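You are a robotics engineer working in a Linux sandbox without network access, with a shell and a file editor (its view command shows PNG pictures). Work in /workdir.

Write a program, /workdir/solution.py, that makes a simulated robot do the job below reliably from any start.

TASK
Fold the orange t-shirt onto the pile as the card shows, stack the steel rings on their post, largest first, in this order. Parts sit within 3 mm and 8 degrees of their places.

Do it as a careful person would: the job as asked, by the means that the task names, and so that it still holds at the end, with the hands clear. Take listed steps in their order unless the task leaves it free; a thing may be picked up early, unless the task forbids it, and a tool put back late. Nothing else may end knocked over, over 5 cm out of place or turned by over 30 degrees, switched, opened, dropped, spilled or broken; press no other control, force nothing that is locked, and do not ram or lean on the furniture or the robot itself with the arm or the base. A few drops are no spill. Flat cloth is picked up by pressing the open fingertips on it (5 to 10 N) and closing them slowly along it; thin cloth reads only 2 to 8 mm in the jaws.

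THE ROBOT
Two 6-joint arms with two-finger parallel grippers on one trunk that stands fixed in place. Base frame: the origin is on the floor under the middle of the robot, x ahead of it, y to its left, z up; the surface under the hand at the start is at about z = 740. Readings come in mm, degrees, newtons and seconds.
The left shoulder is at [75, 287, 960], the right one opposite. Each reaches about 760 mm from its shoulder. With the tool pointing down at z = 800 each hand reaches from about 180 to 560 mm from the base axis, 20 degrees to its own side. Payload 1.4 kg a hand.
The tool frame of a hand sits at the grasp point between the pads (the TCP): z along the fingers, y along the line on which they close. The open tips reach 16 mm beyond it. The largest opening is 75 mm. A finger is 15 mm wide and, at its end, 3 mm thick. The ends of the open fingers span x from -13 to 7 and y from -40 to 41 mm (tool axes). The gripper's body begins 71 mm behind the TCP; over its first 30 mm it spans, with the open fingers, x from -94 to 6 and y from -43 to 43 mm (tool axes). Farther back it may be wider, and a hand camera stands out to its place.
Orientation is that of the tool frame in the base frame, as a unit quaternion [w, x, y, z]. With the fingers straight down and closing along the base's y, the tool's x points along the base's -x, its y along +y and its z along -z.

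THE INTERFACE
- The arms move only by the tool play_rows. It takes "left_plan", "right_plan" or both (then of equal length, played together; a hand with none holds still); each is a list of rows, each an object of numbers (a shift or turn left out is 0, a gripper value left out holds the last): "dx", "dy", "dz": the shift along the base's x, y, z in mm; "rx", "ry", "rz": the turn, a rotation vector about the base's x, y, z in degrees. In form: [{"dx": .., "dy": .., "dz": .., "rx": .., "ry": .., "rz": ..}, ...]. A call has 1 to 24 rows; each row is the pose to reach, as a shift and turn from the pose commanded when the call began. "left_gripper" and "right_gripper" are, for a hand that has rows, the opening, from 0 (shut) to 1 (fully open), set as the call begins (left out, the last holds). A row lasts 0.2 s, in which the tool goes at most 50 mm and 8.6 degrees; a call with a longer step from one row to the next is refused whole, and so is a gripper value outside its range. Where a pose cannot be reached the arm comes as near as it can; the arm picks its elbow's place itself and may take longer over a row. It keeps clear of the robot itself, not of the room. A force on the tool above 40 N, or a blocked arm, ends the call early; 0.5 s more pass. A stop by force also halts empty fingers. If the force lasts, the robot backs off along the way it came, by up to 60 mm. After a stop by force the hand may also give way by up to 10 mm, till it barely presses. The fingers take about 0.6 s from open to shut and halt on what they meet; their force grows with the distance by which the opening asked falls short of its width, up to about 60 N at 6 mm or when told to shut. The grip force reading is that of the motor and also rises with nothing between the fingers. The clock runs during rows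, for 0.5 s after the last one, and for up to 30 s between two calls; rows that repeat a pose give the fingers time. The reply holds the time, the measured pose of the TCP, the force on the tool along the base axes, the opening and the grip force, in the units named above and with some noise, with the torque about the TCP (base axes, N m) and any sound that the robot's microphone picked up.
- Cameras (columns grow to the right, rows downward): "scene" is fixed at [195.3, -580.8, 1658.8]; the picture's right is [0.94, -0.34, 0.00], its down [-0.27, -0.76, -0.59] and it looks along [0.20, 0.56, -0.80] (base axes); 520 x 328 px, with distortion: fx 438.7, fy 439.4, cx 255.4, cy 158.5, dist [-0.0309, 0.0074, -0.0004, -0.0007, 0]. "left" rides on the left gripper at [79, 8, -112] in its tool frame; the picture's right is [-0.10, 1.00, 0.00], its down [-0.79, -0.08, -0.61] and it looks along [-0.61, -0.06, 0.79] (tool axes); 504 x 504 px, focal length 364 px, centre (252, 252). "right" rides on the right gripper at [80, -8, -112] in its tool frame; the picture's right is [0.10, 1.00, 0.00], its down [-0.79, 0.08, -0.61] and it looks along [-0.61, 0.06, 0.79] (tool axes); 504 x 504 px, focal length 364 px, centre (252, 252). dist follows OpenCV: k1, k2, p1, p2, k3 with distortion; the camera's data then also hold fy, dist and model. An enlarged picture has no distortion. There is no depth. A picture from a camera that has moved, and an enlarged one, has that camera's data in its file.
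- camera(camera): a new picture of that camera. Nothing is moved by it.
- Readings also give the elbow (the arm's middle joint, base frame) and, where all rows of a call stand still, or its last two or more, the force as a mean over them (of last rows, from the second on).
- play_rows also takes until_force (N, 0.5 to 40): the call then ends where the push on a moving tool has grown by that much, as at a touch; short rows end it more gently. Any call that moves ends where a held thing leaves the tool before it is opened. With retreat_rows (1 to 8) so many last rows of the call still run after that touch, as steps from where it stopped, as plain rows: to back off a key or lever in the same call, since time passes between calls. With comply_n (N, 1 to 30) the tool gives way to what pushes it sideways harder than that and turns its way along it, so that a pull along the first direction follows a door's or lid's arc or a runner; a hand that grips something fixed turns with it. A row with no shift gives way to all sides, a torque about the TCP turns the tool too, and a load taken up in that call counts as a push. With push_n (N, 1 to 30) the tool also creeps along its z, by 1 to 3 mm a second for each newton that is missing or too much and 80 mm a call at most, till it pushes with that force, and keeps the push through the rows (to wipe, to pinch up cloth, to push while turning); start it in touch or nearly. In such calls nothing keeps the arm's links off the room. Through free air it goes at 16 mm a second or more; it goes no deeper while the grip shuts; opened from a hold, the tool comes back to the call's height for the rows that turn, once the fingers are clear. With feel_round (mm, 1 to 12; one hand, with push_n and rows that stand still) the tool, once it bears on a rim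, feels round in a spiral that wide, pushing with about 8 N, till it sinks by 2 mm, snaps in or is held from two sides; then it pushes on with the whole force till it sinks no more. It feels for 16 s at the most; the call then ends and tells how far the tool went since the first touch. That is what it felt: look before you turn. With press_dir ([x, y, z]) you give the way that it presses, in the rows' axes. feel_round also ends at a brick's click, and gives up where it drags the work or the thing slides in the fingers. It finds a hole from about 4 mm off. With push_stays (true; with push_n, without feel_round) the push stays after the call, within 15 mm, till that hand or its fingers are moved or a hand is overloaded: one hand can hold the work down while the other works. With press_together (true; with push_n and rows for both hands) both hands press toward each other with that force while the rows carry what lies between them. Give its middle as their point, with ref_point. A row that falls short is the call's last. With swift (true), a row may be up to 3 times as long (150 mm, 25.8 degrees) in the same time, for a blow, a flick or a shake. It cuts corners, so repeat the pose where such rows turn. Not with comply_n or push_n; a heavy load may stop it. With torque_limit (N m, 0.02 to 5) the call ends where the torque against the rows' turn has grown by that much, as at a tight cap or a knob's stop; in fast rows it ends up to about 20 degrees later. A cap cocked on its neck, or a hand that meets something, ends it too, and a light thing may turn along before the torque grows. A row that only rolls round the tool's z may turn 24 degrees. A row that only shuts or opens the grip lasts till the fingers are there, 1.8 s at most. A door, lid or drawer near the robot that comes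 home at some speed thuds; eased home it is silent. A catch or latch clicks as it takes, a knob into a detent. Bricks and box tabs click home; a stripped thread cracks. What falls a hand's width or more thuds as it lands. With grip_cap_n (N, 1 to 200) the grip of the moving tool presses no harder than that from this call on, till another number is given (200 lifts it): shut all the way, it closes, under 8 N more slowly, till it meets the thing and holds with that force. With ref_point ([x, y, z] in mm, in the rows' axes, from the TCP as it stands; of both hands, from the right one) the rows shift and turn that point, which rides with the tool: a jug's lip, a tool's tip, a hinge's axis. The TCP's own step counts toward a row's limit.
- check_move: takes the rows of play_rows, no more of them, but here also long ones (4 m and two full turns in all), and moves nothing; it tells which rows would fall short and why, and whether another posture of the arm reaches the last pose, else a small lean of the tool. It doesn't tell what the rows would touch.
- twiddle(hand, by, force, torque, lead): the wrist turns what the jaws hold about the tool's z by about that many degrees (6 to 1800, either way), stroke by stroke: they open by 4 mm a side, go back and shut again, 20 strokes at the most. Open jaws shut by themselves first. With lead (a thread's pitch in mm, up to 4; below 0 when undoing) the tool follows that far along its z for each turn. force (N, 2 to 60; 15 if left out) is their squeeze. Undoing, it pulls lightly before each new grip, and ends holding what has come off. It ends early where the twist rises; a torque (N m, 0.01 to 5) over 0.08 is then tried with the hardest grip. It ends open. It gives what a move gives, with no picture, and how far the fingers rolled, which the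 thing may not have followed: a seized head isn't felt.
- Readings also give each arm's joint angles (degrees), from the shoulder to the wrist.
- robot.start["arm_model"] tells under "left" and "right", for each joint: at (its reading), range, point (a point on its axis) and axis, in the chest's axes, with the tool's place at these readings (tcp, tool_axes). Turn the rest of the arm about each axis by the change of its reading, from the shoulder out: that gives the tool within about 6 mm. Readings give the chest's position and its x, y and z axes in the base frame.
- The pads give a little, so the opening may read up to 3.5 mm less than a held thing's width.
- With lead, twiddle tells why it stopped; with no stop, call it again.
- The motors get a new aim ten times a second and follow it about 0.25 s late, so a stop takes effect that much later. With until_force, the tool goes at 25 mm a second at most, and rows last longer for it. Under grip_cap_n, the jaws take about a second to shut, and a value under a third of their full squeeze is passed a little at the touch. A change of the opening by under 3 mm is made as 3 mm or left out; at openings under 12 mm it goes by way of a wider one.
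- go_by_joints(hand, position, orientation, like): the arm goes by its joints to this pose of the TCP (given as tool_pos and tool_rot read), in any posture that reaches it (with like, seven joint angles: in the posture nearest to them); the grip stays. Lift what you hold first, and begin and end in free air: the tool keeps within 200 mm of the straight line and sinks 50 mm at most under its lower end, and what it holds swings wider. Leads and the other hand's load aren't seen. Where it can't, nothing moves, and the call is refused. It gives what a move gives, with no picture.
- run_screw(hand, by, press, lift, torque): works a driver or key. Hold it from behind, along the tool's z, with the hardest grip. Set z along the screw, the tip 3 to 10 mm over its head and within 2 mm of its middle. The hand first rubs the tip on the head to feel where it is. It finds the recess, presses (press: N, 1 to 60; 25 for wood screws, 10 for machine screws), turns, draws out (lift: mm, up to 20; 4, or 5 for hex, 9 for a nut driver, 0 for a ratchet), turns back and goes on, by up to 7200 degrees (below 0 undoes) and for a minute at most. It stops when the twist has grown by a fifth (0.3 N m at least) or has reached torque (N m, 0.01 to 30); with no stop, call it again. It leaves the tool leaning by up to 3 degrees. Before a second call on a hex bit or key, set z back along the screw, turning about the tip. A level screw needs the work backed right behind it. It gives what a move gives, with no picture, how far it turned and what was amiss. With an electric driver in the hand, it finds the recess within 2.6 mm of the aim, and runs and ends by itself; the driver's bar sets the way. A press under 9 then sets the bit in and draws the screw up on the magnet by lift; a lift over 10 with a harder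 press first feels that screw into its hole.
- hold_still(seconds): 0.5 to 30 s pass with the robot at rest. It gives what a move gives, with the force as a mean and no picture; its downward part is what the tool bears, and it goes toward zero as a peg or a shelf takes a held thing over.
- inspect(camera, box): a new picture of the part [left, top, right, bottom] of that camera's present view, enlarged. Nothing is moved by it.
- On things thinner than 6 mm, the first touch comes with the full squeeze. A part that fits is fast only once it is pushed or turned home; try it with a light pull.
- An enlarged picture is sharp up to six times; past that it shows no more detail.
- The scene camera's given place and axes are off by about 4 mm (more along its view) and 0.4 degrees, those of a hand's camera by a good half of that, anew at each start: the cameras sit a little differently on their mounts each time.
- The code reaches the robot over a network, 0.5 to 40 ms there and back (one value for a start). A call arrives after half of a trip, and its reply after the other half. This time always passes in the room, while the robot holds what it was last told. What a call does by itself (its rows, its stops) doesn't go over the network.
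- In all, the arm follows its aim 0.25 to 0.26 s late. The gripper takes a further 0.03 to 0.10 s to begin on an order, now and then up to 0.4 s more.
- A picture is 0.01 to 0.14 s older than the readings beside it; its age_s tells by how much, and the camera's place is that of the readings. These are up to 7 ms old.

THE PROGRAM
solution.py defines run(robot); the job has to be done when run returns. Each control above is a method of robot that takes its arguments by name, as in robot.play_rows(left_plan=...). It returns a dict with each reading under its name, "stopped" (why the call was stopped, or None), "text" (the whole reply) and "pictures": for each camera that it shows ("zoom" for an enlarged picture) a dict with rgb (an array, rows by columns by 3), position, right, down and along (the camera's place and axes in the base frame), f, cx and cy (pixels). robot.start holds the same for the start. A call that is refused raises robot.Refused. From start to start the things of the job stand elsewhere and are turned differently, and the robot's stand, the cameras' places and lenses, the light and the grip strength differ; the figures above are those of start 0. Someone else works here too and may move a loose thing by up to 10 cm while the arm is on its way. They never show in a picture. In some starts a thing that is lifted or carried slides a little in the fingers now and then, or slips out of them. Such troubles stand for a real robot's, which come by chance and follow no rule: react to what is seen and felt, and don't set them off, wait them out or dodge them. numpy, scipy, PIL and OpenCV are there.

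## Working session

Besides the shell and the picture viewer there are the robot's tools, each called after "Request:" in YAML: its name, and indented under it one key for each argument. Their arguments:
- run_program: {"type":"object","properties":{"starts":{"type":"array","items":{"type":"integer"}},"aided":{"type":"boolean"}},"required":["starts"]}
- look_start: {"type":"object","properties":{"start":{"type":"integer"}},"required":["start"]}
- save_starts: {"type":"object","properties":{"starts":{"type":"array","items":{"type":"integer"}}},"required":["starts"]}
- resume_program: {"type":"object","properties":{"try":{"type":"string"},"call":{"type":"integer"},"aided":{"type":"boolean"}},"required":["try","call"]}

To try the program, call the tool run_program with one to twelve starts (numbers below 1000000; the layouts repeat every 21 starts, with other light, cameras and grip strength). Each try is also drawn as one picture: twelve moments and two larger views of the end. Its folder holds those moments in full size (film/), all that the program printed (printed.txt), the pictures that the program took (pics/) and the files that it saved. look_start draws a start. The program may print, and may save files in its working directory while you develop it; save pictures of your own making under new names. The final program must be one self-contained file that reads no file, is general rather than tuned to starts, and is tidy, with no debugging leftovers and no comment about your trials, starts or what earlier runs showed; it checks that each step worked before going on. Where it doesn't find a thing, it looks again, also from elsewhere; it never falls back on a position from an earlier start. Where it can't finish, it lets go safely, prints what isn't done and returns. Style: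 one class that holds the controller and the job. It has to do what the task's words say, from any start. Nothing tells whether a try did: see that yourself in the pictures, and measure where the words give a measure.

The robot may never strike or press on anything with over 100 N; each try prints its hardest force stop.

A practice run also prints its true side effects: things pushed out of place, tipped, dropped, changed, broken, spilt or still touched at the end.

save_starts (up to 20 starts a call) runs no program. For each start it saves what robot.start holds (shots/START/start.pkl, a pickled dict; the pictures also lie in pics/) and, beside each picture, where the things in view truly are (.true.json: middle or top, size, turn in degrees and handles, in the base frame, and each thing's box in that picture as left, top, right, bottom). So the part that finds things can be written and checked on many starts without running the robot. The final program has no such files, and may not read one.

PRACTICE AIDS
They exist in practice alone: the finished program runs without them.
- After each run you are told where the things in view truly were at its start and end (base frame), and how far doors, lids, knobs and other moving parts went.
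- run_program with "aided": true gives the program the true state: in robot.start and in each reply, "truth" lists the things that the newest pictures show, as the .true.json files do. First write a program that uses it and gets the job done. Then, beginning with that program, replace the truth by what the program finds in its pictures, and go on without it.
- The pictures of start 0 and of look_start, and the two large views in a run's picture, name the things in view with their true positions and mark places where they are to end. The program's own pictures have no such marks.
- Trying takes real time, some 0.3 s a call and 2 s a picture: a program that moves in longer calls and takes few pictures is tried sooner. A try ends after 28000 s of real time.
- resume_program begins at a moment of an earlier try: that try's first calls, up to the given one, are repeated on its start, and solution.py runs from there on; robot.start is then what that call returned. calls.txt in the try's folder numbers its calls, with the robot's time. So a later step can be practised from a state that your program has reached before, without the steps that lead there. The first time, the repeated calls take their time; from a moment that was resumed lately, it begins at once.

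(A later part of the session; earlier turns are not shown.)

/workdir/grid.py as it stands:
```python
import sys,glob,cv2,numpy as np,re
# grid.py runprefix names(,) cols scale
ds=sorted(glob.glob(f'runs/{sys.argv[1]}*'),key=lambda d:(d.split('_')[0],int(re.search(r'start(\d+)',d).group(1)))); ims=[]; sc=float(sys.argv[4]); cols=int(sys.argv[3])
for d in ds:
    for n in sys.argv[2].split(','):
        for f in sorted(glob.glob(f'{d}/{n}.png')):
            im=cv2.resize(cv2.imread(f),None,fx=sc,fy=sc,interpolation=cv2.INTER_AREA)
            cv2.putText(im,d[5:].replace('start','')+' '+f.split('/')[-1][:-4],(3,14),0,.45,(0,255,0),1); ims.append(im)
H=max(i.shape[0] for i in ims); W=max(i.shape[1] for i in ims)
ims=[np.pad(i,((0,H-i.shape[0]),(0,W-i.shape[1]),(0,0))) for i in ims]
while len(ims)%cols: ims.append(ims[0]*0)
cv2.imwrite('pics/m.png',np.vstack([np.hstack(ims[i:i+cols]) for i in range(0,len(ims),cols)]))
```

```bash
cd /workdir && python3 grid.py 030 o3,o4,o5 9 0.36 && cp pics/m.png pics/m1.png; for s in 1512 1624 ; do echo == $s; cat runs/030_start$s/log.txt | cut -c1-210 | grep -v -E "pat |stroke "; done
```

```text
== 1512
{'short': 64, 'force': 10, 'bite': 34, 'low': 32, 'open': 50}
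  print [ 277.4 -168.2   -1.4]
  print [ 275.3 -170.    -1.9]
  print [ 262.9 -165.    -2.7]
pile [ 281.1 -166.7    3.7] true [ 288. -175.    3.] err [-6.5  8.6] 0.7
o0 [[185, 127, 2], [182, 460, 2], [527, 550, 3], [533, 45, 3], [618, 298, 2]] top 8.0
  outline [177.5 292.9   0.9] [-2.7  2.4  3.7  3.5  1.   7.6]
  cuff [4.  9.8]
  cuff [ 7.8 -2.2]
  outline [183.3 294.4   1.3] [-2.5  2.3  4.2  8.8  2.6  7.3]
  [26] down t=39.9 rt=61 | [493.9  84.  749.7] e[ 1.2  4.5 -4.3] z[ 0.1 -0. ] Fz0.5 o29.9
  [28] shut t=42.3 rt=84 | [500.1 102.6 742.9] e[0.4 9.8 0. ] z[ 0.1 -0. ] Fz2.8 o0.0
  [28] laid t=42.3 rt=84 | [500.1 102.6 742.9] e[0.4 9.8 0. ] z[ 0.1 -0. ] Fz2.8 o0.0
  turned -1 False [[1, -168, 2], [1, 164, 2], [349, 247, 2], [346, -248, 1], [434, -3, 2]] top 11.0
  cuff [8.7 1.8]
  [36] down t=50.6 rt=124 | [502.   88.5 754. ] e[ 0.8  0.9 -2.4] z[ 0.1 -0. ] Fz0.8 o29.9
  [38] shut t=52.8 rt=147 | [507.9 114.3 743.3] e[-0.2 13.5 -3.8] z[ 0.1 -0. ] Fz1.2 o0.0
  [38] laid t=52.8 rt=147 | [507.9 114.3 743.3] e[-0.2 13.5 -3.8] z[ 0.1 -0. ] Fz1.2 o0.0
  turned -1 False [[2, -168, 2], [1, 164, 2], [349, 247, 2], [346, -248, 1], [434, -2, 2]] top 11.0
  cuff [8.6 1.5]
  [46] down t=61.6 rt=184 | [507.2  91.6 755.9] e[ 6.1  4.4 -0.2] z[ 0.1 -0.1] Fz2.0 o29.9
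  [48] shut t=63.9 rt=193 | [509.7 109.7 745. ] e[ 1.6  9.2 -5.9] z[ 0.1 -0. ] Fz0.1 o0.0
  [48] laid t=63.9 rt=193 | [509.7 109.7 745. ] e[ 1.6  9.2 -5.9] z[ 0.1 -0. ] Fz0.1 o0.0
  turned -1 False [[1, -168, 2], [1, 164, 2], [349, 247, 2], [347, -248, 1], [434, -2, 2]] top 11.0
  cuff [9.9 1.4]
  [57] down t=74.1 rt=232 | [501.8  93.5 744.4] e[-0.6  6.4 -4.3] z[ 0.1 -0. ] Fz1.6 o29.9
  [59] shut t=76.3 rt=253 | [512.3 106.  743.7] e[3.  5.6 1. ] z[ 0.1 -0. ] Fz2.8 o2.7
  [60] laid t=80.2 rt=305 | [506.9 311.6 769.3] e[ 4.4  1.7 11.3] z[0.  0.4] Fz0.9 o2.6
  turned -1 True [[17, -66, 6], [2, 161, 2], [349, 247, 2], [370, 20, 23], [434, -4, 2]] top 26.0
o1 [[202, 228, 6], [182, 456, 2], [527, 550, 2], [553, 324, 23], [618, 300, 2]] top 26.0
  outline [184.2 293.9   1.4] [ 0.  -0.1 -0.   0.   0.   0.1]
  shirt [184.2 293.9   1.4] fold [81, 82, 79, 78, 79]
  cuff [-3.3  7.6]
  [72] down t=97.7 rt=346 | [484.7 527.9 753.4] e[4.9 3.3 1.4] z[0.1 0. ] Fz0.2 o29.9
  [74] shut t=100.1 rt=352 | [491.8 505.8 751.6] e[ 4.4 -5.9 -0.9] z[0.1 0. ] Fz-0.4 o0.0
  [74] laid t=100.1 rt=352 | [491.8 505.8 751.6] e[ 4.4 -5.9 -0.9] z[0.1 0. ] Fz-0.4 o0.0
  turned 1 False [[16, -66, 6], [1, 162, 2], [348, 247, 2], [369, 21, 23], [433, -4, 2]] top 26.0
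  cuff [-1.7  9. ]
  [82] down t=108.5 rt=368 | [487.9 529.2 757.2] e[6.5 3.1 1.3] z[0.1 0. ] Fz2.0 o29.9
  [84] shut t=110.7 rt=372 | [497.4 507.  758.8] e[ 8.5 -6.1  1.1] z[0.1 0. ] Fz-0.9 o0.0
  [84] laid t=110.7 rt=372 | [497.4 507.  758.8] e[ 8.5 -6.1  1.1] z[0.1 0. ] Fz-0.9 o0.0
  turned 1 False [[16, -66, 6], [1, 162, 2], [348, 247, 2], [369, 21, 23], [433, -4, 2]] top 26.0
  cuff [-2.2  7.9]
  [92] down t=119.1 rt=383 | [487.9 528.6 757.3] e[7.  3.6 2.2] z[0.1 0. ] Fz0.4 o29.9
  [94] shut t=121.3 rt=386 | [496.5 505.4 755. ] e[ 8.  -6.6  0.9] z[0.1 0. ] Fz-1.2 o0.0
  [94] laid t=121.3 rt=386 | [496.5 505.4 755. ] e[ 8.  -6.6  0.9] z[0.1 0. ] Fz-1.2 o0.0
  turned 1 False [[16, -66, 6], [1, 162, 2], [348, 247, 2], [369, 21, 23], [433, -4, 2]] top 26.0
  cuff [-1.1  8.9]
UNFINISHED a sleeve could not be folded in
RESULT rect [[-72, 635], [-77, 390], [347, 377], [276, 711]] own [[-64, 406, 6], [-72, 635, 2], [276, 711, 2], [290, 484, 23], [354, 457, 2]] top 26.0
NOTE 145 {'right hand out of reach, approached as far as the arm can': "row 8 (row 8: the arm would meet the robot's body; short by 4.0 mm and 0.0 degrees)"}
RESULT rect [[-71, 636], [-76, 391], [348, 378], [277, 712]] own [[-63, 407, 6], [-71, 636, 2], [277, 712, 2], [291, 485, 23], [355, 458, 2]] top 26.0
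== 1624
{'short': 64, 'force': 10, 'bite': 42, 'low': 64, 'open': 75}
  print [ 276.7 -119.9    4.6]
  print [ 269.9 -102.4    5.4]
  print [270.8 -93.6   3.6]
pile [282.3 -97.2   3.9] true [ 287. -106.    2.] err [-4.4  9. ] 1.9
o0 [[202, 88, 2], [178, 420, 2], [518, 530, 3], [553, 27, 3], [623, 285, 2]] top 8.0
  outline [183.6 249.9   4.1] [-1.5  3.5  4.2  1.1 -3.6  3.6]
  cuff [ 2.5 10.5]
  cuff [ 4. -2.]
  outline [186.5 253.5   4.3] [-1.5  3.5  4.3  4.3 -0.1  3.1]
  [25] down t=39.6 rt=88 | [506.5  53.2 744.1] e[-0.1 -1.2  2.5] z[ 0.2 -0.1] Fz7.2 o29.9
  [27] shut t=41.8 rt=121 | [513.6  67.8 743.7] e[ 0.7 -0.3  1.3] z[ 0.2 -0.1] Fz10.3 o2.7
  [28] laid t=45.6 rt=178 | [503.1 282.  757.1] e[-1.4 -3.3 -0.9] z[-0.   0.4] Fz1.3 o2.7
  turned -1 True [[5, -69, 7], [4, 166, 2], [353, 247, 2], [365, 3, 15], [435, -7, 2]] top 28.0
o1 [[197, 185, 7], [179, 420, 2], [521, 527, 2], [550, 284, 15], [621, 279, 2]] top 28.0
  outline [183.3 253.1   3.4] [ 0.  -0.1 -0.   0.   0.   0.1]
  shirt [183.3 253.1   3.4] fold [99, 94, 89, 87, 86]
  cuff [0.8 7.6]
  [39] down t=60.2 rt=242 | [475.5 493.3 740.4] e[ 1.  -1.3  2.5] z[ 0. -0.] Fz7.8 o29.9
  [41] shut t=62.4 rt=268 | [483.3 479.6 740.3] e[ 0.7 -2.3  0.8] z[ 0. -0.] Fz5.9 o3.1
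  [42] laid t=66.2 rt=328 | [501.4 267.2 764.5] e[-1.4  3.1  0.5] z[ 0.  -0.4] Fz1.1 o2.7
  turned 1 True [[9, -68, 7], [10, 83, 6], [366, -11, 40], [367, 10, 11], [436, 6, 2]] top 42.0
o2 [[197, 185, 7], [189, 337, 6], [550, 263, 40], [550, 285, 11], [619, 286, 2]] top 42.0
  box [398.9 271.9   5.5] [432.8 190.2] ends [-223.8  226. ] L [102, 95, 0, 0, 82] R [97, 97, 97, 94, 93]
  [52] down t=82.4 rt=418 | [408.4 273.6 742.7] e[-2.1  0.6  2.2] z[-0.  0.] Fz10.5 o74.8
  shoved (array([410.4, 273. , 740. ]), array([461.9, 198. , 740. ]))
o3 [[256, 131, 7], [262, 280, 6], [609, 194, 33], [607, 221, 10], [675, 226, 2]] top 39.0
  box [464.2 204.6   3.7] [424.3 186.4] ends [-220.4  223.1] L [103, 0, 0, 89, 93] R [95, 96, 97, 90, 83]
CHECK hem 56
  corner [14.  73.2]  corner [-13.  -42.2]  [65] down t=109.7 rt=512 | [275.8 265.1 748.2] e[-2.9 -1.1  0.8] z[ 0.1 -0.5] Fz9.9 o37.7 | [260.7 149.4 755.3] e[1.5 0.2 1.9] z[0.  0.5] Fz7.8 o37.7
  corner [14.  78.2]  corner [ -9.  -48.2]  [71] shut t=112.1 rt=553 | [298.6 268.1 748.8] e[8.6 1.3 1.2] z[ 0.1 -0.5] Fz3.9 o3.4 | [273.4 151.1 755.6] e[2.9 1.1 0.9] z[0.  0.5] Fz4.0 o3.1
  held [[51.0, 18.0], [74.0, -41.0], [5.0, 12.0]] [[19, -52, 6], [45, 84, 12], [347, -29, 32], [351, 0, 10], [419, -3, 2]] top 40.0
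  [74] carried t=115.0 rt=599 | [ 293.2  270.  1028.9] e[-0.3  0.2  0.7] z[ 0.4 -0.5] Fz-2.0 o3.4 | [ 302.2  156.9 1029.2] e[ 1.1  6.1 -6.1] z[0.3 0.5] Fz-1.4 o3.1
  [75] carried t=118.7 rt=653 | [400.  277.4 804.2] e[-4.3  0.5 -3. ] z[ 0.4 -0.5] Fz1.9 o3.4 | [414.6 157.8 811.7] e[-3.2 -0.5 -2.6] z[0.3 0.5] Fz1.6 o3.1
  corner [27.  53.2]  corner [ 15.  -47.2]  [78] carried t=120.4 rt=686 | [456.9 267.7 773.3] e[-3.2  1.5 -0.9] z[ 0.4 -0.5] Fz1.2 o3.4 | [461.8 150.7 782. ] e[-3.8  1.7  0.7] z[0.3 0.5] Fz0.5 o3.1
  [78] laid t=120.4 rt=686 | [456.9 267.7 773.3] e[-3.2  1.5 -0.9] z[ 0.4 -0.5] Fz1.2 o3.4 | [461.8 150.7 782. ] e[-3.8  1.7  0.7] z[0.3 0.5] Fz0.5 o3.1
  laid [[205, -62, 28], [201, 75, 32], [194, -47, 7], [212, 2, 9], [279, 1, 2]] top 51.0
  freed [[238, -59, 31], [211, 74, 42], [193, -47, 9], [210, 3, 10], [277, 3, 2]] top 50.0
o4 [[494, 147, 31], [459, 279, 42], [449, 156, 9], [462, 208, 10], [529, 212, 2]] top 50.0
  box [419.8 200.3   8.5] [216.  182.2] ends [-111.5  119.8] L [96, 95, 0, 0, 0] R [96, 93, 90, 94, 91]
  [92] down t=138.3 rt=782 | [417.1 201.1 746.7] e[-2.7  0.8 -3.2] z[-0.  0.] Fz11.2 o74.8
  shoved (array([419.8, 200.3, 740. ]), array([335., 215., 740.]), np.float64(-202.46579524310636), 10)
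o5 [[232, 266, 27], [258, 150, 32], [288, 276, 10], [275, 221, 10], [207, 209, 2]] top 44.0
  box [310.2 227.4  10.5] [216.7 177.1] ends [-118.6  114.2] L [87, 90, 89, 92, 0] R [86, 89, 91, 91, 91]
CHECK turn 99
  turn (array([413.8, 246.6,  10.5]), np.float64(222.89086322317297), np.float64(88.54022672034296))
  corner [ 5.  68.5]  corner [-11.  -52.5]  [106] down t=168.4 rt=1063 | [388.3 311.7 748.3] e[-1.3 -0.1 -0.4] z[ 0.  -0.5] Fz4.9 o42.2 | [398.5 190.3 754.9] e[2.6 0.6 1. ] z[-0.2  0.7] Fz6.5 o42.2
  corner [ 2.  82.5]  corner [-11.  -78.5]  [112] down t=173.6 rt=1121 | [386.3 324.9 744.8] e[-0.8 -0.7  2.4] z[ 0.  -0.5] Fz9.2 o41.8 | [401.6 161.7 753.8] e[ 1.  -2.5 -2.1] z[-0.2  0.6] Fz4.4 o41.8
  [116] shut t=176.5 rt=1162 | [374.8 322.9 745.1] e[-4.  -1.2  1.5] z[ 0.  -0.5] Fz4.1 o6.5 | [398.9 162.6 753.2] e[ 6.5 -0.  -0.1] z[-0.1  0.6] Fz2.9 o0.0
  corner [ -5.  -56.5]  [123] down t=183.8 rt=1260 | [401.7 184.9 755.7] e[ 2.1 -1.4 -2.6] z[-0.2  0.6] Fz7.7 o48.3
  corner [-16.  -74.5]  [127] down t=187.8 rt=1311 | [403.3 166.4 754.5] e[ 0.4 -2.3 -5.2] z[-0.2  0.6] Fz4.8 o48.3
  [132] shut t=190.3 rt=1349 | [400.  167.4 753.6] e[6.6 0.4 0.1] z[-0.1  0.6] Fz2.5 o0.0
  corner [ -7.  -58.5]  [139] down t=198.1 rt=1442 | [396.1 183.1 756.1] e[ 1.1 -0.4 -1. ] z[-0.2  0.6] Fz6.5 o53.7
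  corner [-16.  -72.5]  [143] down t=201.8 rt=1489 | [394.2 168.  754.8] e[-3.3 -1.8  1.3] z[-0.2  0.6] Fz6.7 o53.7
  [148] shut t=205.0 rt=1528 | [392.4 168.5 753.2] e[ 5.4  0.7 -0.2] z[-0.2  0.6] Fz2.7 o0.0
  [150] laid t=207.5 rt=1558 | [373.3 323.2 745.3] e[-5.5 -0.8  1.6] z[ 0.  -0.5] Fz4.9 o6.5 | [386.6 169.9 787.1] e[-0.4  2.1  3.8] z[-0.2  0.6] Fz-1.6 o59.8
  laid [[-38, 384, 26], [-18, 256, 32], [15, 384, 9], [-1, 328, 10], [-68, 319, 2]] top 48.0
  freed [[-53, 363, 26], [-16, 243, 32], [0, 374, 9], [-7, 316, 10], [-74, 297, 2]] top 44.0
  held None [[-188, 43, 26], [-169, -80, 32], [-133, 46, 9], [-150, -9, 10], [-218, -18, 2]] top 44.0
RESULT rect [[-92, 384], [-42, 217], [137, 267], [95, 443]] own [[-53, 363, 26], [-16, 243, 32], [0, 374, 9], [-7, 316, 10], [-74, 297, 2]] top 44.0
NOTE 173 {'right hand out of reach, approached as far as the arm can': "row 8 (row 8: the arm would meet the robot's body; short by 4.0 mm and 0.0 degrees)"}
RESULT rect [[-91, 385], [-41, 218], [138, 268], [96, 444]] own [[-52, 364, 26], [-15, 244, 32], [1, 375, 9], [-6, 317, 10], [-73, 298, 2]] top 44.0
```

View /workdir/pics/m1.png

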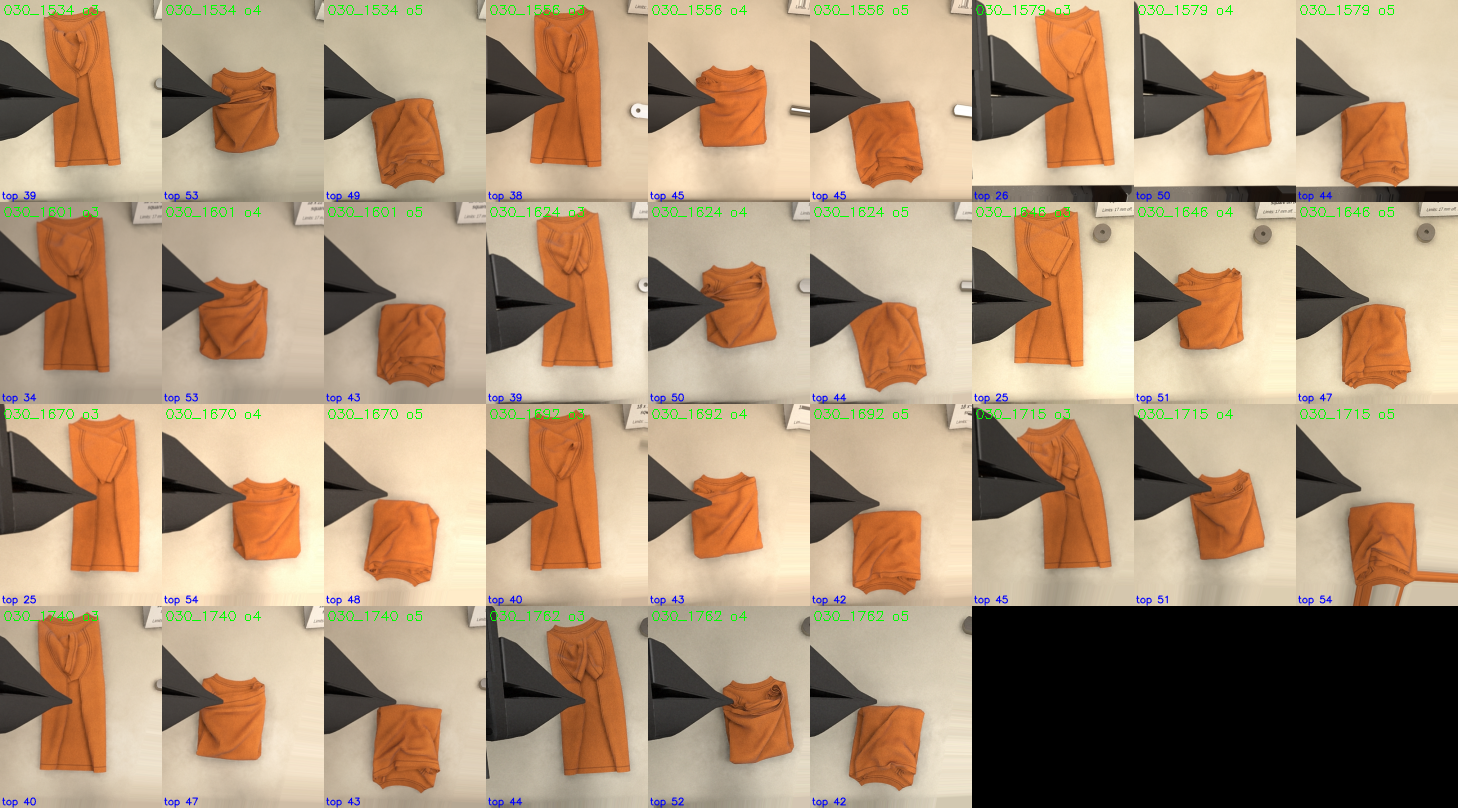

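```bash
cd /workdir && for s in 1534 1556 1579 1646 1692; do echo == $s; grep -E "^pile" runs/030_start$s/log.txt; sed -n '/^o5/,/^RESULT/p' runs/030_start$s/log.txt | cut -c1-210 ; done
```

```text
== 1534
pile [289.6 -77.6   1. ] true [292. -92.  -1.] err [-2.6 14.3] 2.0
o5 [[235, 269, 29], [278, 154, 31], [274, 264, 19], [309, 154, 6], [210, 201, 2]] top 49.0
  box [316.8 217.3   9.1] [226.7 177.5] ends [-123.5  116.4] L [90, 91, 90, 88, 0] R [89, 92, 90, 90, 88]
CHECK turn 96
  turn (array([429.5, 235.5,   9.1]), np.float64(236.7095770816784), np.float64(88.74221573430303))
  corner [-11.   65.7]  corner [-16.  -40.7]  [104] down t=168.8 rt=994 | [394.  296.4 750.2] e[-1.4 -0.2 -0.2] z[-0.  -0.5] Fz4.9 o34.0 | [406.  192.1 759.1] e[-1.3  1.5  1.2] z[-0.2  0.7] Fz4.9 o34.4
  corner [-15.   75.7]  corner [-17.  -74.7]  [110] down t=174.4 rt=1056 | [393.4 305.8 746.2] e[-0.4 -0.6  2. ] z[-0.  -0.5] Fz7.8 o34.0 | [412.4 155.  754.7] e[-0.4 -2.   2.7] z[-0.2  0.6] Fz6.6 o34.4
  [114] shut t=176.7 rt=1099 | [380.1 302.8 746.6] e[-7.  -2.5  0.4] z[-0.  -0.5] Fz3.8 o3.7 | [414.2 156.4 756. ] e[8.1 0.4 0.8] z[-0.1  0.6] Fz1.1 o0.0
  corner [-10.  -50.7]  [120] down t=182.6 rt=1187 | [413.9 177.9 756.7] e[ 2.  -3.3  0.1] z[-0.1  0.7] Fz4.8 o40.0
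  corner [-15.  -61.7]  [125] shut t=185.5 rt=1235 | [410.2 177.6 757.6] e[ 6.2 -2.4  0.6] z[-0.1  0.7] Fz2.6 o3.7
  held [[-38.0, -28.0], [75.0, -54.0], [3.0, 13.0]] [[-189, 63, 27], [-159, -56, 31], [-150, 53, 19], [-129, -59, 6], [-221, -2, 2]] top 49.0
  [128] carried t=187.3 rt=1263 | [367.4 303.1 815.5] e[-0.2 -0.1  0.8] z[-0.  -0.5] Fz-1.1 o3.3 | [399.4 175.2 835. ] e[ 0.7  1.6 10.1] z[-0.1  0.7] Fz-1.5 o3.7
  lifted [[-182, 59, 26], [-154, -56, 29], [-143, 50, 18], [-117, -62, 7], [-211, -8, 2]] top 107.0
  [131] carried t=189.9 rt=1300 | [ 316.2  296.2 1033.4] e[-2.4  0.9  0.7] z[ 0.5 -0.4] Fz-1.0 o3.3 | [ 332.3  165.8 1030.5] e[-7.3  1.6 -2.2] z[0.3 0.6] Fz1.8 o3.7
  [134] carried t=195.0 rt=1348 | [ 418.5   -6.4 1029.3] e[-2.   2.6 -3.4] z[ 0.4 -0.5] Fz-2.5 o3.3 | [ 421.5 -141.9 1026.1] e[-1.2 -0.2 -6.6] z[0.4 0.5] Fz1.0 o3.7
  hang [[121, 101, 95], [102, -24, 98], [119, 53, 119], [139, -20, 130], [140, 19, 66]] top 296.0
  [139] carried t=202.2 rt=1438 | [214.5 -10.9 828. ] e[ 3.5  1.7 -2. ] z[-0.1 -0.5] Fz-0.6 o2.2 | [ 216.4 -147.1  828.4] e[ 3.1 -1.8 -1.6] z[-0.1  0.5] Fz-0.2 o3.3
  [139] laid t=202.2 rt=1438 | [214.5 -10.9 828. ] e[ 3.5  1.7 -2. ] z[-0.1 -0.5] Fz-0.6 o2.2 | [ 216.4 -147.1  828.4] e[ 3.1 -1.8 -1.6] z[-0.1  0.5] Fz-0.2 o3.3
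  laid [[71, 113, 11], [66, -42, 52], [62, 40, 48], [77, -5, 49], [120, -2, 38]] top 104.0
  freed [[71, 114, 11], [66, -42, 51], [61, 40, 48], [77, -5, 49], [120, -2, 38]] top 80.0
RESULT rect [[-105, -65], [94, -101], [109, 105], [-87, 106]] own [[71, 114, 11], [66, -42, 51], [61, 40, 48], [77, -5, 49], [120, -2, 38]] top 80.0
== 1556
pile [ 285.7 -172.6    1.8] true [ 288. -162.    4.] err [ -3.  -10.4] -2.2
o5 [[215, 278, 26], [246, 161, 29], [287, 270, 17], [285, 214, 10], [210, 224, 2]] top 45.0
  box [311.8 237.1   8.9] [214.5 180.1] ends [-117.3  109. ] L [89, 93, 91, 91, 0] R [91, 91, 91, 92, 92]
CHECK turn 104
  turn (array([417.8, 253.7,   8.9]), np.float64(223.6048562449011), np.float64(90.04021209469006))
  corner [-3. 64.]  corner [  1. -67.]  [112] down t=180.3 rt=1091 | [391.7 315.3 750.8] e[-0.5  0.9 -0.1] z[-0.  -0.5] Fz5.5 o34.0 | [415.3 185.4 750.3] e[-1.1 -0.1 -2.9] z[-0.1  0.7] Fz5.5 o34.3
  corner [-5. 76.]  corner [  2. -95.]  [118] down t=185.6 rt=1147 | [391.9 327.5 748.1] e[1.6 1.2 1.6] z[-0.  -0.5] Fz7.2 o34.0 | [418.4 154.4 746. ] e[-2.3 -3.5 -5.4] z[-0.2  0.6] Fz4.7 o34.2
  [122] shut t=187.9 rt=1185 | [379.7 324.3 751.2] e[-4.  -1.   2.2] z[-0.  -0.5] Fz4.0 o6.6 | [418.  156.8 746. ] e[ 4.  -0.   0.6] z[-0.1  0.6] Fz2.6 o0.0
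  corner [  4. -69.]  [129] down t=195.4 rt=1318 | [417.3 181.1 746.6] e[ 0.6 -2.5 -1.7] z[-0.1  0.7] Fz9.1 o39.8
  corner [  1.5 -79.5]  [134] shut t=197.3 rt=1354 | [405.1 182.1 747.8] e[-3.7 -0.2  2. ] z[-0.2  0.7] Fz3.4 o2.6
  held [[-27.0, -24.0], [75.0, -69.0], [5.0, 3.0]] [[-193, 52, 27], [-176, -72, 29], [-126, 33, 17], [-132, -22, 10], [-205, -2, 2]] top 41.0
  [137] carried t=199.1 rt=1385 | [369.3 322.8 818. ] e[ 2.  -1.3  1.4] z[-0.  -0.5] Fz-1.5 o6.5 | [394.  179.5 817.2] e[0.5 1.3 2.3] z[-0.2  0.6] Fz-0.5 o2.4
  lifted [[-187, 55, 26], [-170, -68, 28], [-117, 35, 17], [-124, -19, 9], [-198, 0, 2]] top 100.0
  [140] carried t=201.7 rt=1421 | [ 304.5  318.6 1020.1] e[-2.6  3.9  0.5] z[ 0.5 -0.4] Fz-0.1 o6.1 | [ 323.5  170.4 1016.4] e[-6.5  2.2 -3.2] z[0.3 0.5] Fz2.1 o2.4
  [143] carried t=206.8 rt=1471 | [ 415.3  -91.6 1017.7] e[ 0.   2.7 -1.9] z[ 0.4 -0.6] Fz-2.4 o6.1 | [ 417.5 -241.8 1016. ] e[-2.5  0.6 -3.6] z[0.4 0.5] Fz-2.1 o2.4
  hang [[113, 80, 82], [111, -75, 75], [112, 5, 137], [137, -31, 129], [153, -23, 75]] top 290.0
  [147] carried t=212.2 rt=1528 | [230.6 -99.5 847.2] e[2.  0.8 1.2] z[ 0.3 -0.6] Fz0.5 o6.1 | [ 230.  -247.7  843.5] e[-3.3  0.7 -2.5] z[0.2 0.5] Fz-1.3 o2.4
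  [147] laid t=212.2 rt=1528 | [230.6 -99.5 847.2] e[2.  0.8 1.2] z[ 0.3 -0.6] Fz0.5 o6.1 | [ 230.  -247.7  843.5] e[-3.3  0.7 -2.5] z[0.2 0.5] Fz-1.3 o2.4
  laid [[104, 98, 34], [95, -80, 44], [52, 10, 54], [72, -21, 60], [121, -17, 33]] top 114.0
  freed [[104, 97, 34], [96, -80, 44], [52, 9, 54], [72, -22, 60], [120, -18, 32]] top 91.0
RESULT rect [[-71, 89], [-89, -77], [105, -106], [98, 115]] own [[104, 97, 34], [96, -80, 44], [52, 9, 54], [72, -22, 60], [120, -18, 32]] top 91.0
== 1579
pile [ 341.3 -229.8    4.5] true [ 341. -236.    3.] err [0.6 6.2] 1.5
o5 [[236, 304, 39], [253, 164, 20], [288, 292, 9], [308, 180, 11], [209, 226, 2]] top 44.0
  box [311.7 231.3   2.3] [222.  181.4] ends [-122.4  112.8] L [98, 92, 91, 90, 0] R [92, 93, 92, 91, 89]
CHECK turn 99
  turn (array([422.8, 235.9,   2.3]), np.float64(232.44171723939547), np.float64(90.71663571858348))
  corner [-11.   68.7]  corner [ -2.  -39.7]  [108] down t=169.5 rt=1049 | [390.9 302.9 744.5] e[-1.2 -0.4  1.7] z[-0.1 -0.5] Fz7.7 o42.2 | [407.2 195.8 760.5] e[1.7 0.4 0.9] z[-0.1  0.7] Fz4.8 o42.2
  corner [-12.   75.7]  corner [-10.  -59.7]  [114] down t=174.7 rt=1113 | [391.  309.1 744.5] e[-0.8 -1.3  2.9] z[-0.1 -0.5] Fz9.4 o42.2 | [405.3 170.7 755.8] e[-1.  -4.7 -1. ] z[-0.1  0.6] Fz6.2 o42.2
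  [118] shut t=177.4 rt=1162 | [379.3 309.  747. ] e[-4.1 -1.1  1.9] z[-0.1 -0.5] Fz5.0 o7.0 | [392.6 174.4 758.7] e[-5.4 -0.7  2. ] z[-0.1  0.6] Fz3.6 o4.5
  held [[-40.0, -33.0], [75.0, -60.0], [1.0, 12.0]] [[-181, 77, 34], [-161, -67, 20], [-127, 61, 10], [-106, -51, 11], [-205, -3, 2]] top 46.0
  [121] carried t=179.1 rt=1194 | [367.8 308.  812.1] e[ 0.5 -2.4 -0.5] z[-0.1 -0.5] Fz-2.4 o6.7 | [380.1 174.1 826.8] e[-0.5  2.2  2.9] z[-0.1  0.6] Fz-1.1 o4.2
  lifted [[-172, 86, 32], [-156, -58, 18], [-117, 67, 10], [-99, -44, 13], [-195, 6, 2]] top 109.0
  [124] carried t=181.8 rt=1251 | [ 310.6  308.9 1018.7] e[-1.2  0.7 -1.8] z[ 0.4 -0.5] Fz1.1 o6.4 | [ 310.5  172.7 1016. ] e[-6.9  3.4 -4.5] z[0.4 0.5] Fz2.2 o4.2
  [127] carried t=186.9 rt=1343 | [ 466.7 -146.4 1016.8] e[-0.8  3.8 -3.6] z[ 0.4 -0.6] Fz-2.1 o6.4 | [ 475.  -288.5 1016.4] e[-3.3  0.4 -4. ] z[0.4 0.5] Fz-2.5 o4.2
  hang [[95, 76, 109], [102, -56, 125], [106, 18, 121], [137, -25, 176], [139, 23, 82]] top 301.0
  [131] carried t=192.3 rt=1423 | [ 264.9 -165.7  816.3] e[3.6 0.6 2.3] z[ 0.4 -0.6] Fz1.1 o6.4 | [ 270.3 -302.9  812.8] e[-1.8  2.  -1.2] z[0.4 0.4] Fz-0.2 o4.2
  [131] laid t=192.3 rt=1423 | [ 264.9 -165.7  816.3] e[3.6 0.6 2.3] z[ 0.4 -0.6] Fz1.1 o6.4 | [ 270.3 -302.9  812.8] e[-1.8  2.  -1.2] z[0.4 0.4] Fz-0.2 o4.2
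  laid [[69, 74, 48], [46, -42, 43], [58, 17, 47], [16, -4, 77], [97, 30, 43]] top 99.0
  freed [[70, 75, 45], [46, -42, 43], [58, 17, 46], [18, -3, 77], [98, 31, 43]] top 88.0
RESULT rect [[-102, 86], [-108, -62], [94, -68], [83, 118]] own [[70, 75, 45], [46, -42, 43], [58, 17, 46], [18, -3, 77], [98, 31, 43]] top 88.0
== 1646
pile [ 295.8 -152.4   -0.9] true [ 297. -151.    0.] err [-1.2 -1.4] -0.9
o5 [[199, 292, 19], [239, 152, 24], [289, 292, 11], [301, 173, 11], [203, 232, 2]] top 47.0
  box [310.5 231.2   1.9] [219.1 179.7] ends [-120.2  114.6] L [94, 92, 91, 89, 0] R [86, 98, 91, 91, 87]
CHECK turn 99
  turn (array([420.5, 235. ,   1.9]), np.float64(229.27814531867034), np.float64(89.86245468560053))
  corner [-16.   68.9]  corner [-10.  -50.9]  [108] down t=170.6 rt=1059 | [389.  302.2 744.6] e[-0.2 -0.6  2.6] z[-0.1 -0.5] Fz9.1 o33.9 | [402.7 184.1 757.8] e[3.5 0.8 0.2] z[-0.1  0.6] Fz4.5 o34.2
  corner [-21.   72.4]  corner [ -9.  -68.9]  [114] down t=176.1 rt=1136 | [389.  305.8 744.8] e[-0.1 -0.5  0. ] z[-0.1 -0.5] Fz6.7 o33.9 | [395.2 163.5 752. ] e[-4.6 -1.8  2.3] z[-0.1  0.5] Fz10.6 o33.9
  [118] shut t=179.0 rt=1182 | [378.9 304.2 747.1] e[-3.4 -1.9  2.1] z[-0.1 -0.5] Fz4.9 o4.8 | [396.6 165.4 752.8] e[3.5 0.3 0.7] z[-0.1  0.5] Fz2.8 o4.2
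  held [[-39.0, -26.0], [71.0, -69.0], [1.0, 9.0]] [[-213, 70, 18], [-181, -73, 24], [-122, 64, 11], [-118, -54, 11], [-211, 9, 2]] top 45.0
  [121] carried t=180.9 rt=1212 | [367.8 306.5 815.2] e[0.9 0.7 1.9] z[-0.1 -0.5] Fz-1.0 o4.8 | [386.6 163.2 824.5] e[1.9 0.2 3.9] z[-0.1  0.5] Fz-1.6 o4.2
  lifted [[-205, 62, 17], [-163, -76, 23], [-115, 65, 13], [-102, -53, 11], [-198, 3, 2]] top 109.0
  [124] carried t=183.5 rt=1252 | [ 313.2  305.  1024.4] e[-4.8  0.9 -0.9] z[ 0.4 -0.5] Fz1.8 o4.5 | [ 316.7  162.5 1020.5] e[-6.2  1.6 -4.8] z[0.4 0.5] Fz2.3 o3.9
  [127] carried t=188.7 rt=1314 | [ 427.7  -81.8 1022.1] e[-1.2  1.1 -3.1] z[ 0.4 -0.5] Fz-2.1 o4.5 | [ 421.6 -224.9 1018.8] e[-5.1  1.2 -6.5] z[0.4 0.5] Fz-2.0 o3.9
  hang [[121, 69, 71], [87, -67, 115], [131, 53, 140], [131, -39, 165], [136, 18, 75]] top 303.0
  [132] carried t=195.4 rt=1418 | [226.2 -83.5 816.4] e[ 8.8 -4.1  2.4] z[-0.2 -0.6] Fz1.2 o4.5 | [ 219.9 -222.4  812.6] e[ 4.8  0.3 -1.4] z[-0.2  0.5] Fz0.0 o3.9
  [132] laid t=195.4 rt=1418 | [226.2 -83.5 816.4] e[ 8.8 -4.1  2.4] z[-0.2 -0.6] Fz1.2 o4.5 | [ 219.9 -222.4  812.6] e[ 4.8  0.3 -1.4] z[-0.2  0.5] Fz0.0 o3.9
  laid [[90, 96, 46], [52, -60, 46], [31, 61, 54], [32, -21, 55], [100, 32, 43]] top 103.0
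  freed [[91, 96, 45], [52, -60, 45], [32, 61, 53], [32, -21, 54], [100, 32, 43]] top 86.0
RESULT rect [[-105, 83], [-108, -66], [96, -76], [84, 116]] own [[91, 96, 45], [52, -60, 45], [32, 61, 53], [32, -21, 54], [100, 32, 43]] top 86.0
== 1692
pile [ 281.7 -109.6    6.6] true [ 284. -126.    0.] err [-2.3 16.4] 6.6
o5 [[221, 302, 31], [234, 168, 28], [289, 286, 14], [286, 179, 6], [199, 240, 2]] top 42.0
  box [302.1 236.   -1.4] [221.7 185.4] ends [-121.2  112.5] L [92, 94, 93, 93, 0] R [83, 95, 94, 94, 93]
CHECK turn 99
  turn (array([413.4, 233.3,  -1.4]), np.float64(231.58994871892895), np.float64(92.67760605379533))
  corner [-8.  73.7]  corner [ -4.  -34.7]  [108] down t=174.6 rt=1088 | [393.4 307.2 747.8] e[-0.9 -0.2  2.6] z[-0.1 -0.5] Fz7.6 o34.0 | [397.7 199.4 756.9] e[ 2.1  0.4 -2. ] z[-0.   0.6] Fz6.3 o33.8
  corner [-13.   86.7]  corner [ -5.  -36.7]  [114] down t=180.0 rt=1163 | [393.2 319.4 747.8] e[-1.4 -1.   3. ] z[-0.1 -0.5] Fz7.0 o34.0 | [396.8 193.6 761.3] e[ 1.2 -3.4 -2.9] z[-0.   0.6] Fz5.0 o33.8
  [118] shut t=183.0 rt=1212 | [383.4 319.  750.4] e[-4.4 -1.6  2.8] z[-0.1 -0.5] Fz4.5 o5.2 | [386.  198.5 763.3] e[-2.8  1.3  3.8] z[-0.1  0.6] Fz3.9 o7.0
  held [[-32.0, -27.0], [85.0, -35.0], [4.0, 16.0]] [[-196, 71, 29], [-168, -66, 28], [-127, 56, 15], [-120, -50, 6], [-210, 4, 2]] top 40.0
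  [121] carried t=184.7 rt=1242 | [372.5 321.  817.3] e[ 1.  -0.3  1. ] z[-0.1 -0.5] Fz-2.1 o5.0 | [374.5 197.9 831.8] e[0.6 1.1 3.8] z[-0.   0.6] Fz-2.0 o6.8
  lifted [[-192, 74, 28], [-157, -62, 28], [-118, 60, 15], [-109, -45, 5], [-201, 5, 2]] top 98.0
  [124] carried t=187.2 rt=1282 | [ 312.2  324.9 1025.7] e[-3.4  2.2 -1.9] z[ 0.4 -0.4] Fz0.8 o4.9 | [ 305.4  201.4 1023.5] e[-7.1  3.2 -4.1] z[0.4 0.5] Fz1.8 o6.7
  [127] carried t=192.3 rt=1346 | [ 402.5  -31.8 1024.8] e[-3.1  0.8 -2.8] z[ 0.5 -0.4] Fz-1.9 o4.9 | [ 418.1 -155.8 1020.4] e[-1.9  0.4 -7.2] z[0.4 0.5] Fz-2.3 o6.5
  hang [[103, 102, 90], [125, -46, 99], [111, 70, 121], [151, -12, 146], [141, 58, 61]] top 292.0
  [131] carried t=197.7 rt=1425 | [215.2 -56.2 847. ] e[ 3.1 -1.1  1. ] z[ 0.2 -0.5] Fz0.6 o4.9 | [ 227.9 -177.9  845.5] e[ 1.5  0.8 -0.5] z[0.1 0.5] Fz-0.3 o6.5
  [131] laid t=197.7 rt=1425 | [215.2 -56.2 847. ] e[ 3.1 -1.1  1. ] z[ 0.2 -0.5] Fz0.6 o4.9 | [ 227.9 -177.9  845.5] e[ 1.5  0.8 -0.5] z[0.1 0.5] Fz-0.3 o6.5
  laid [[63, 122, 5], [84, -82, 59], [58, 65, 46], [62, -21, 57], [125, 47, 24]] top 117.0
  freed [[64, 122, 5], [84, -82, 57], [58, 65, 46], [61, -21, 56], [124, 47, 23]] top 85.0
RESULT rect [[-100, 90], [-76, -78], [139, -50], [100, 127]] own [[64, 122, 5], [84, -82, 57], [58, 65, 46], [61, -21, 56], [124, 47, 23]] top 85.0
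```

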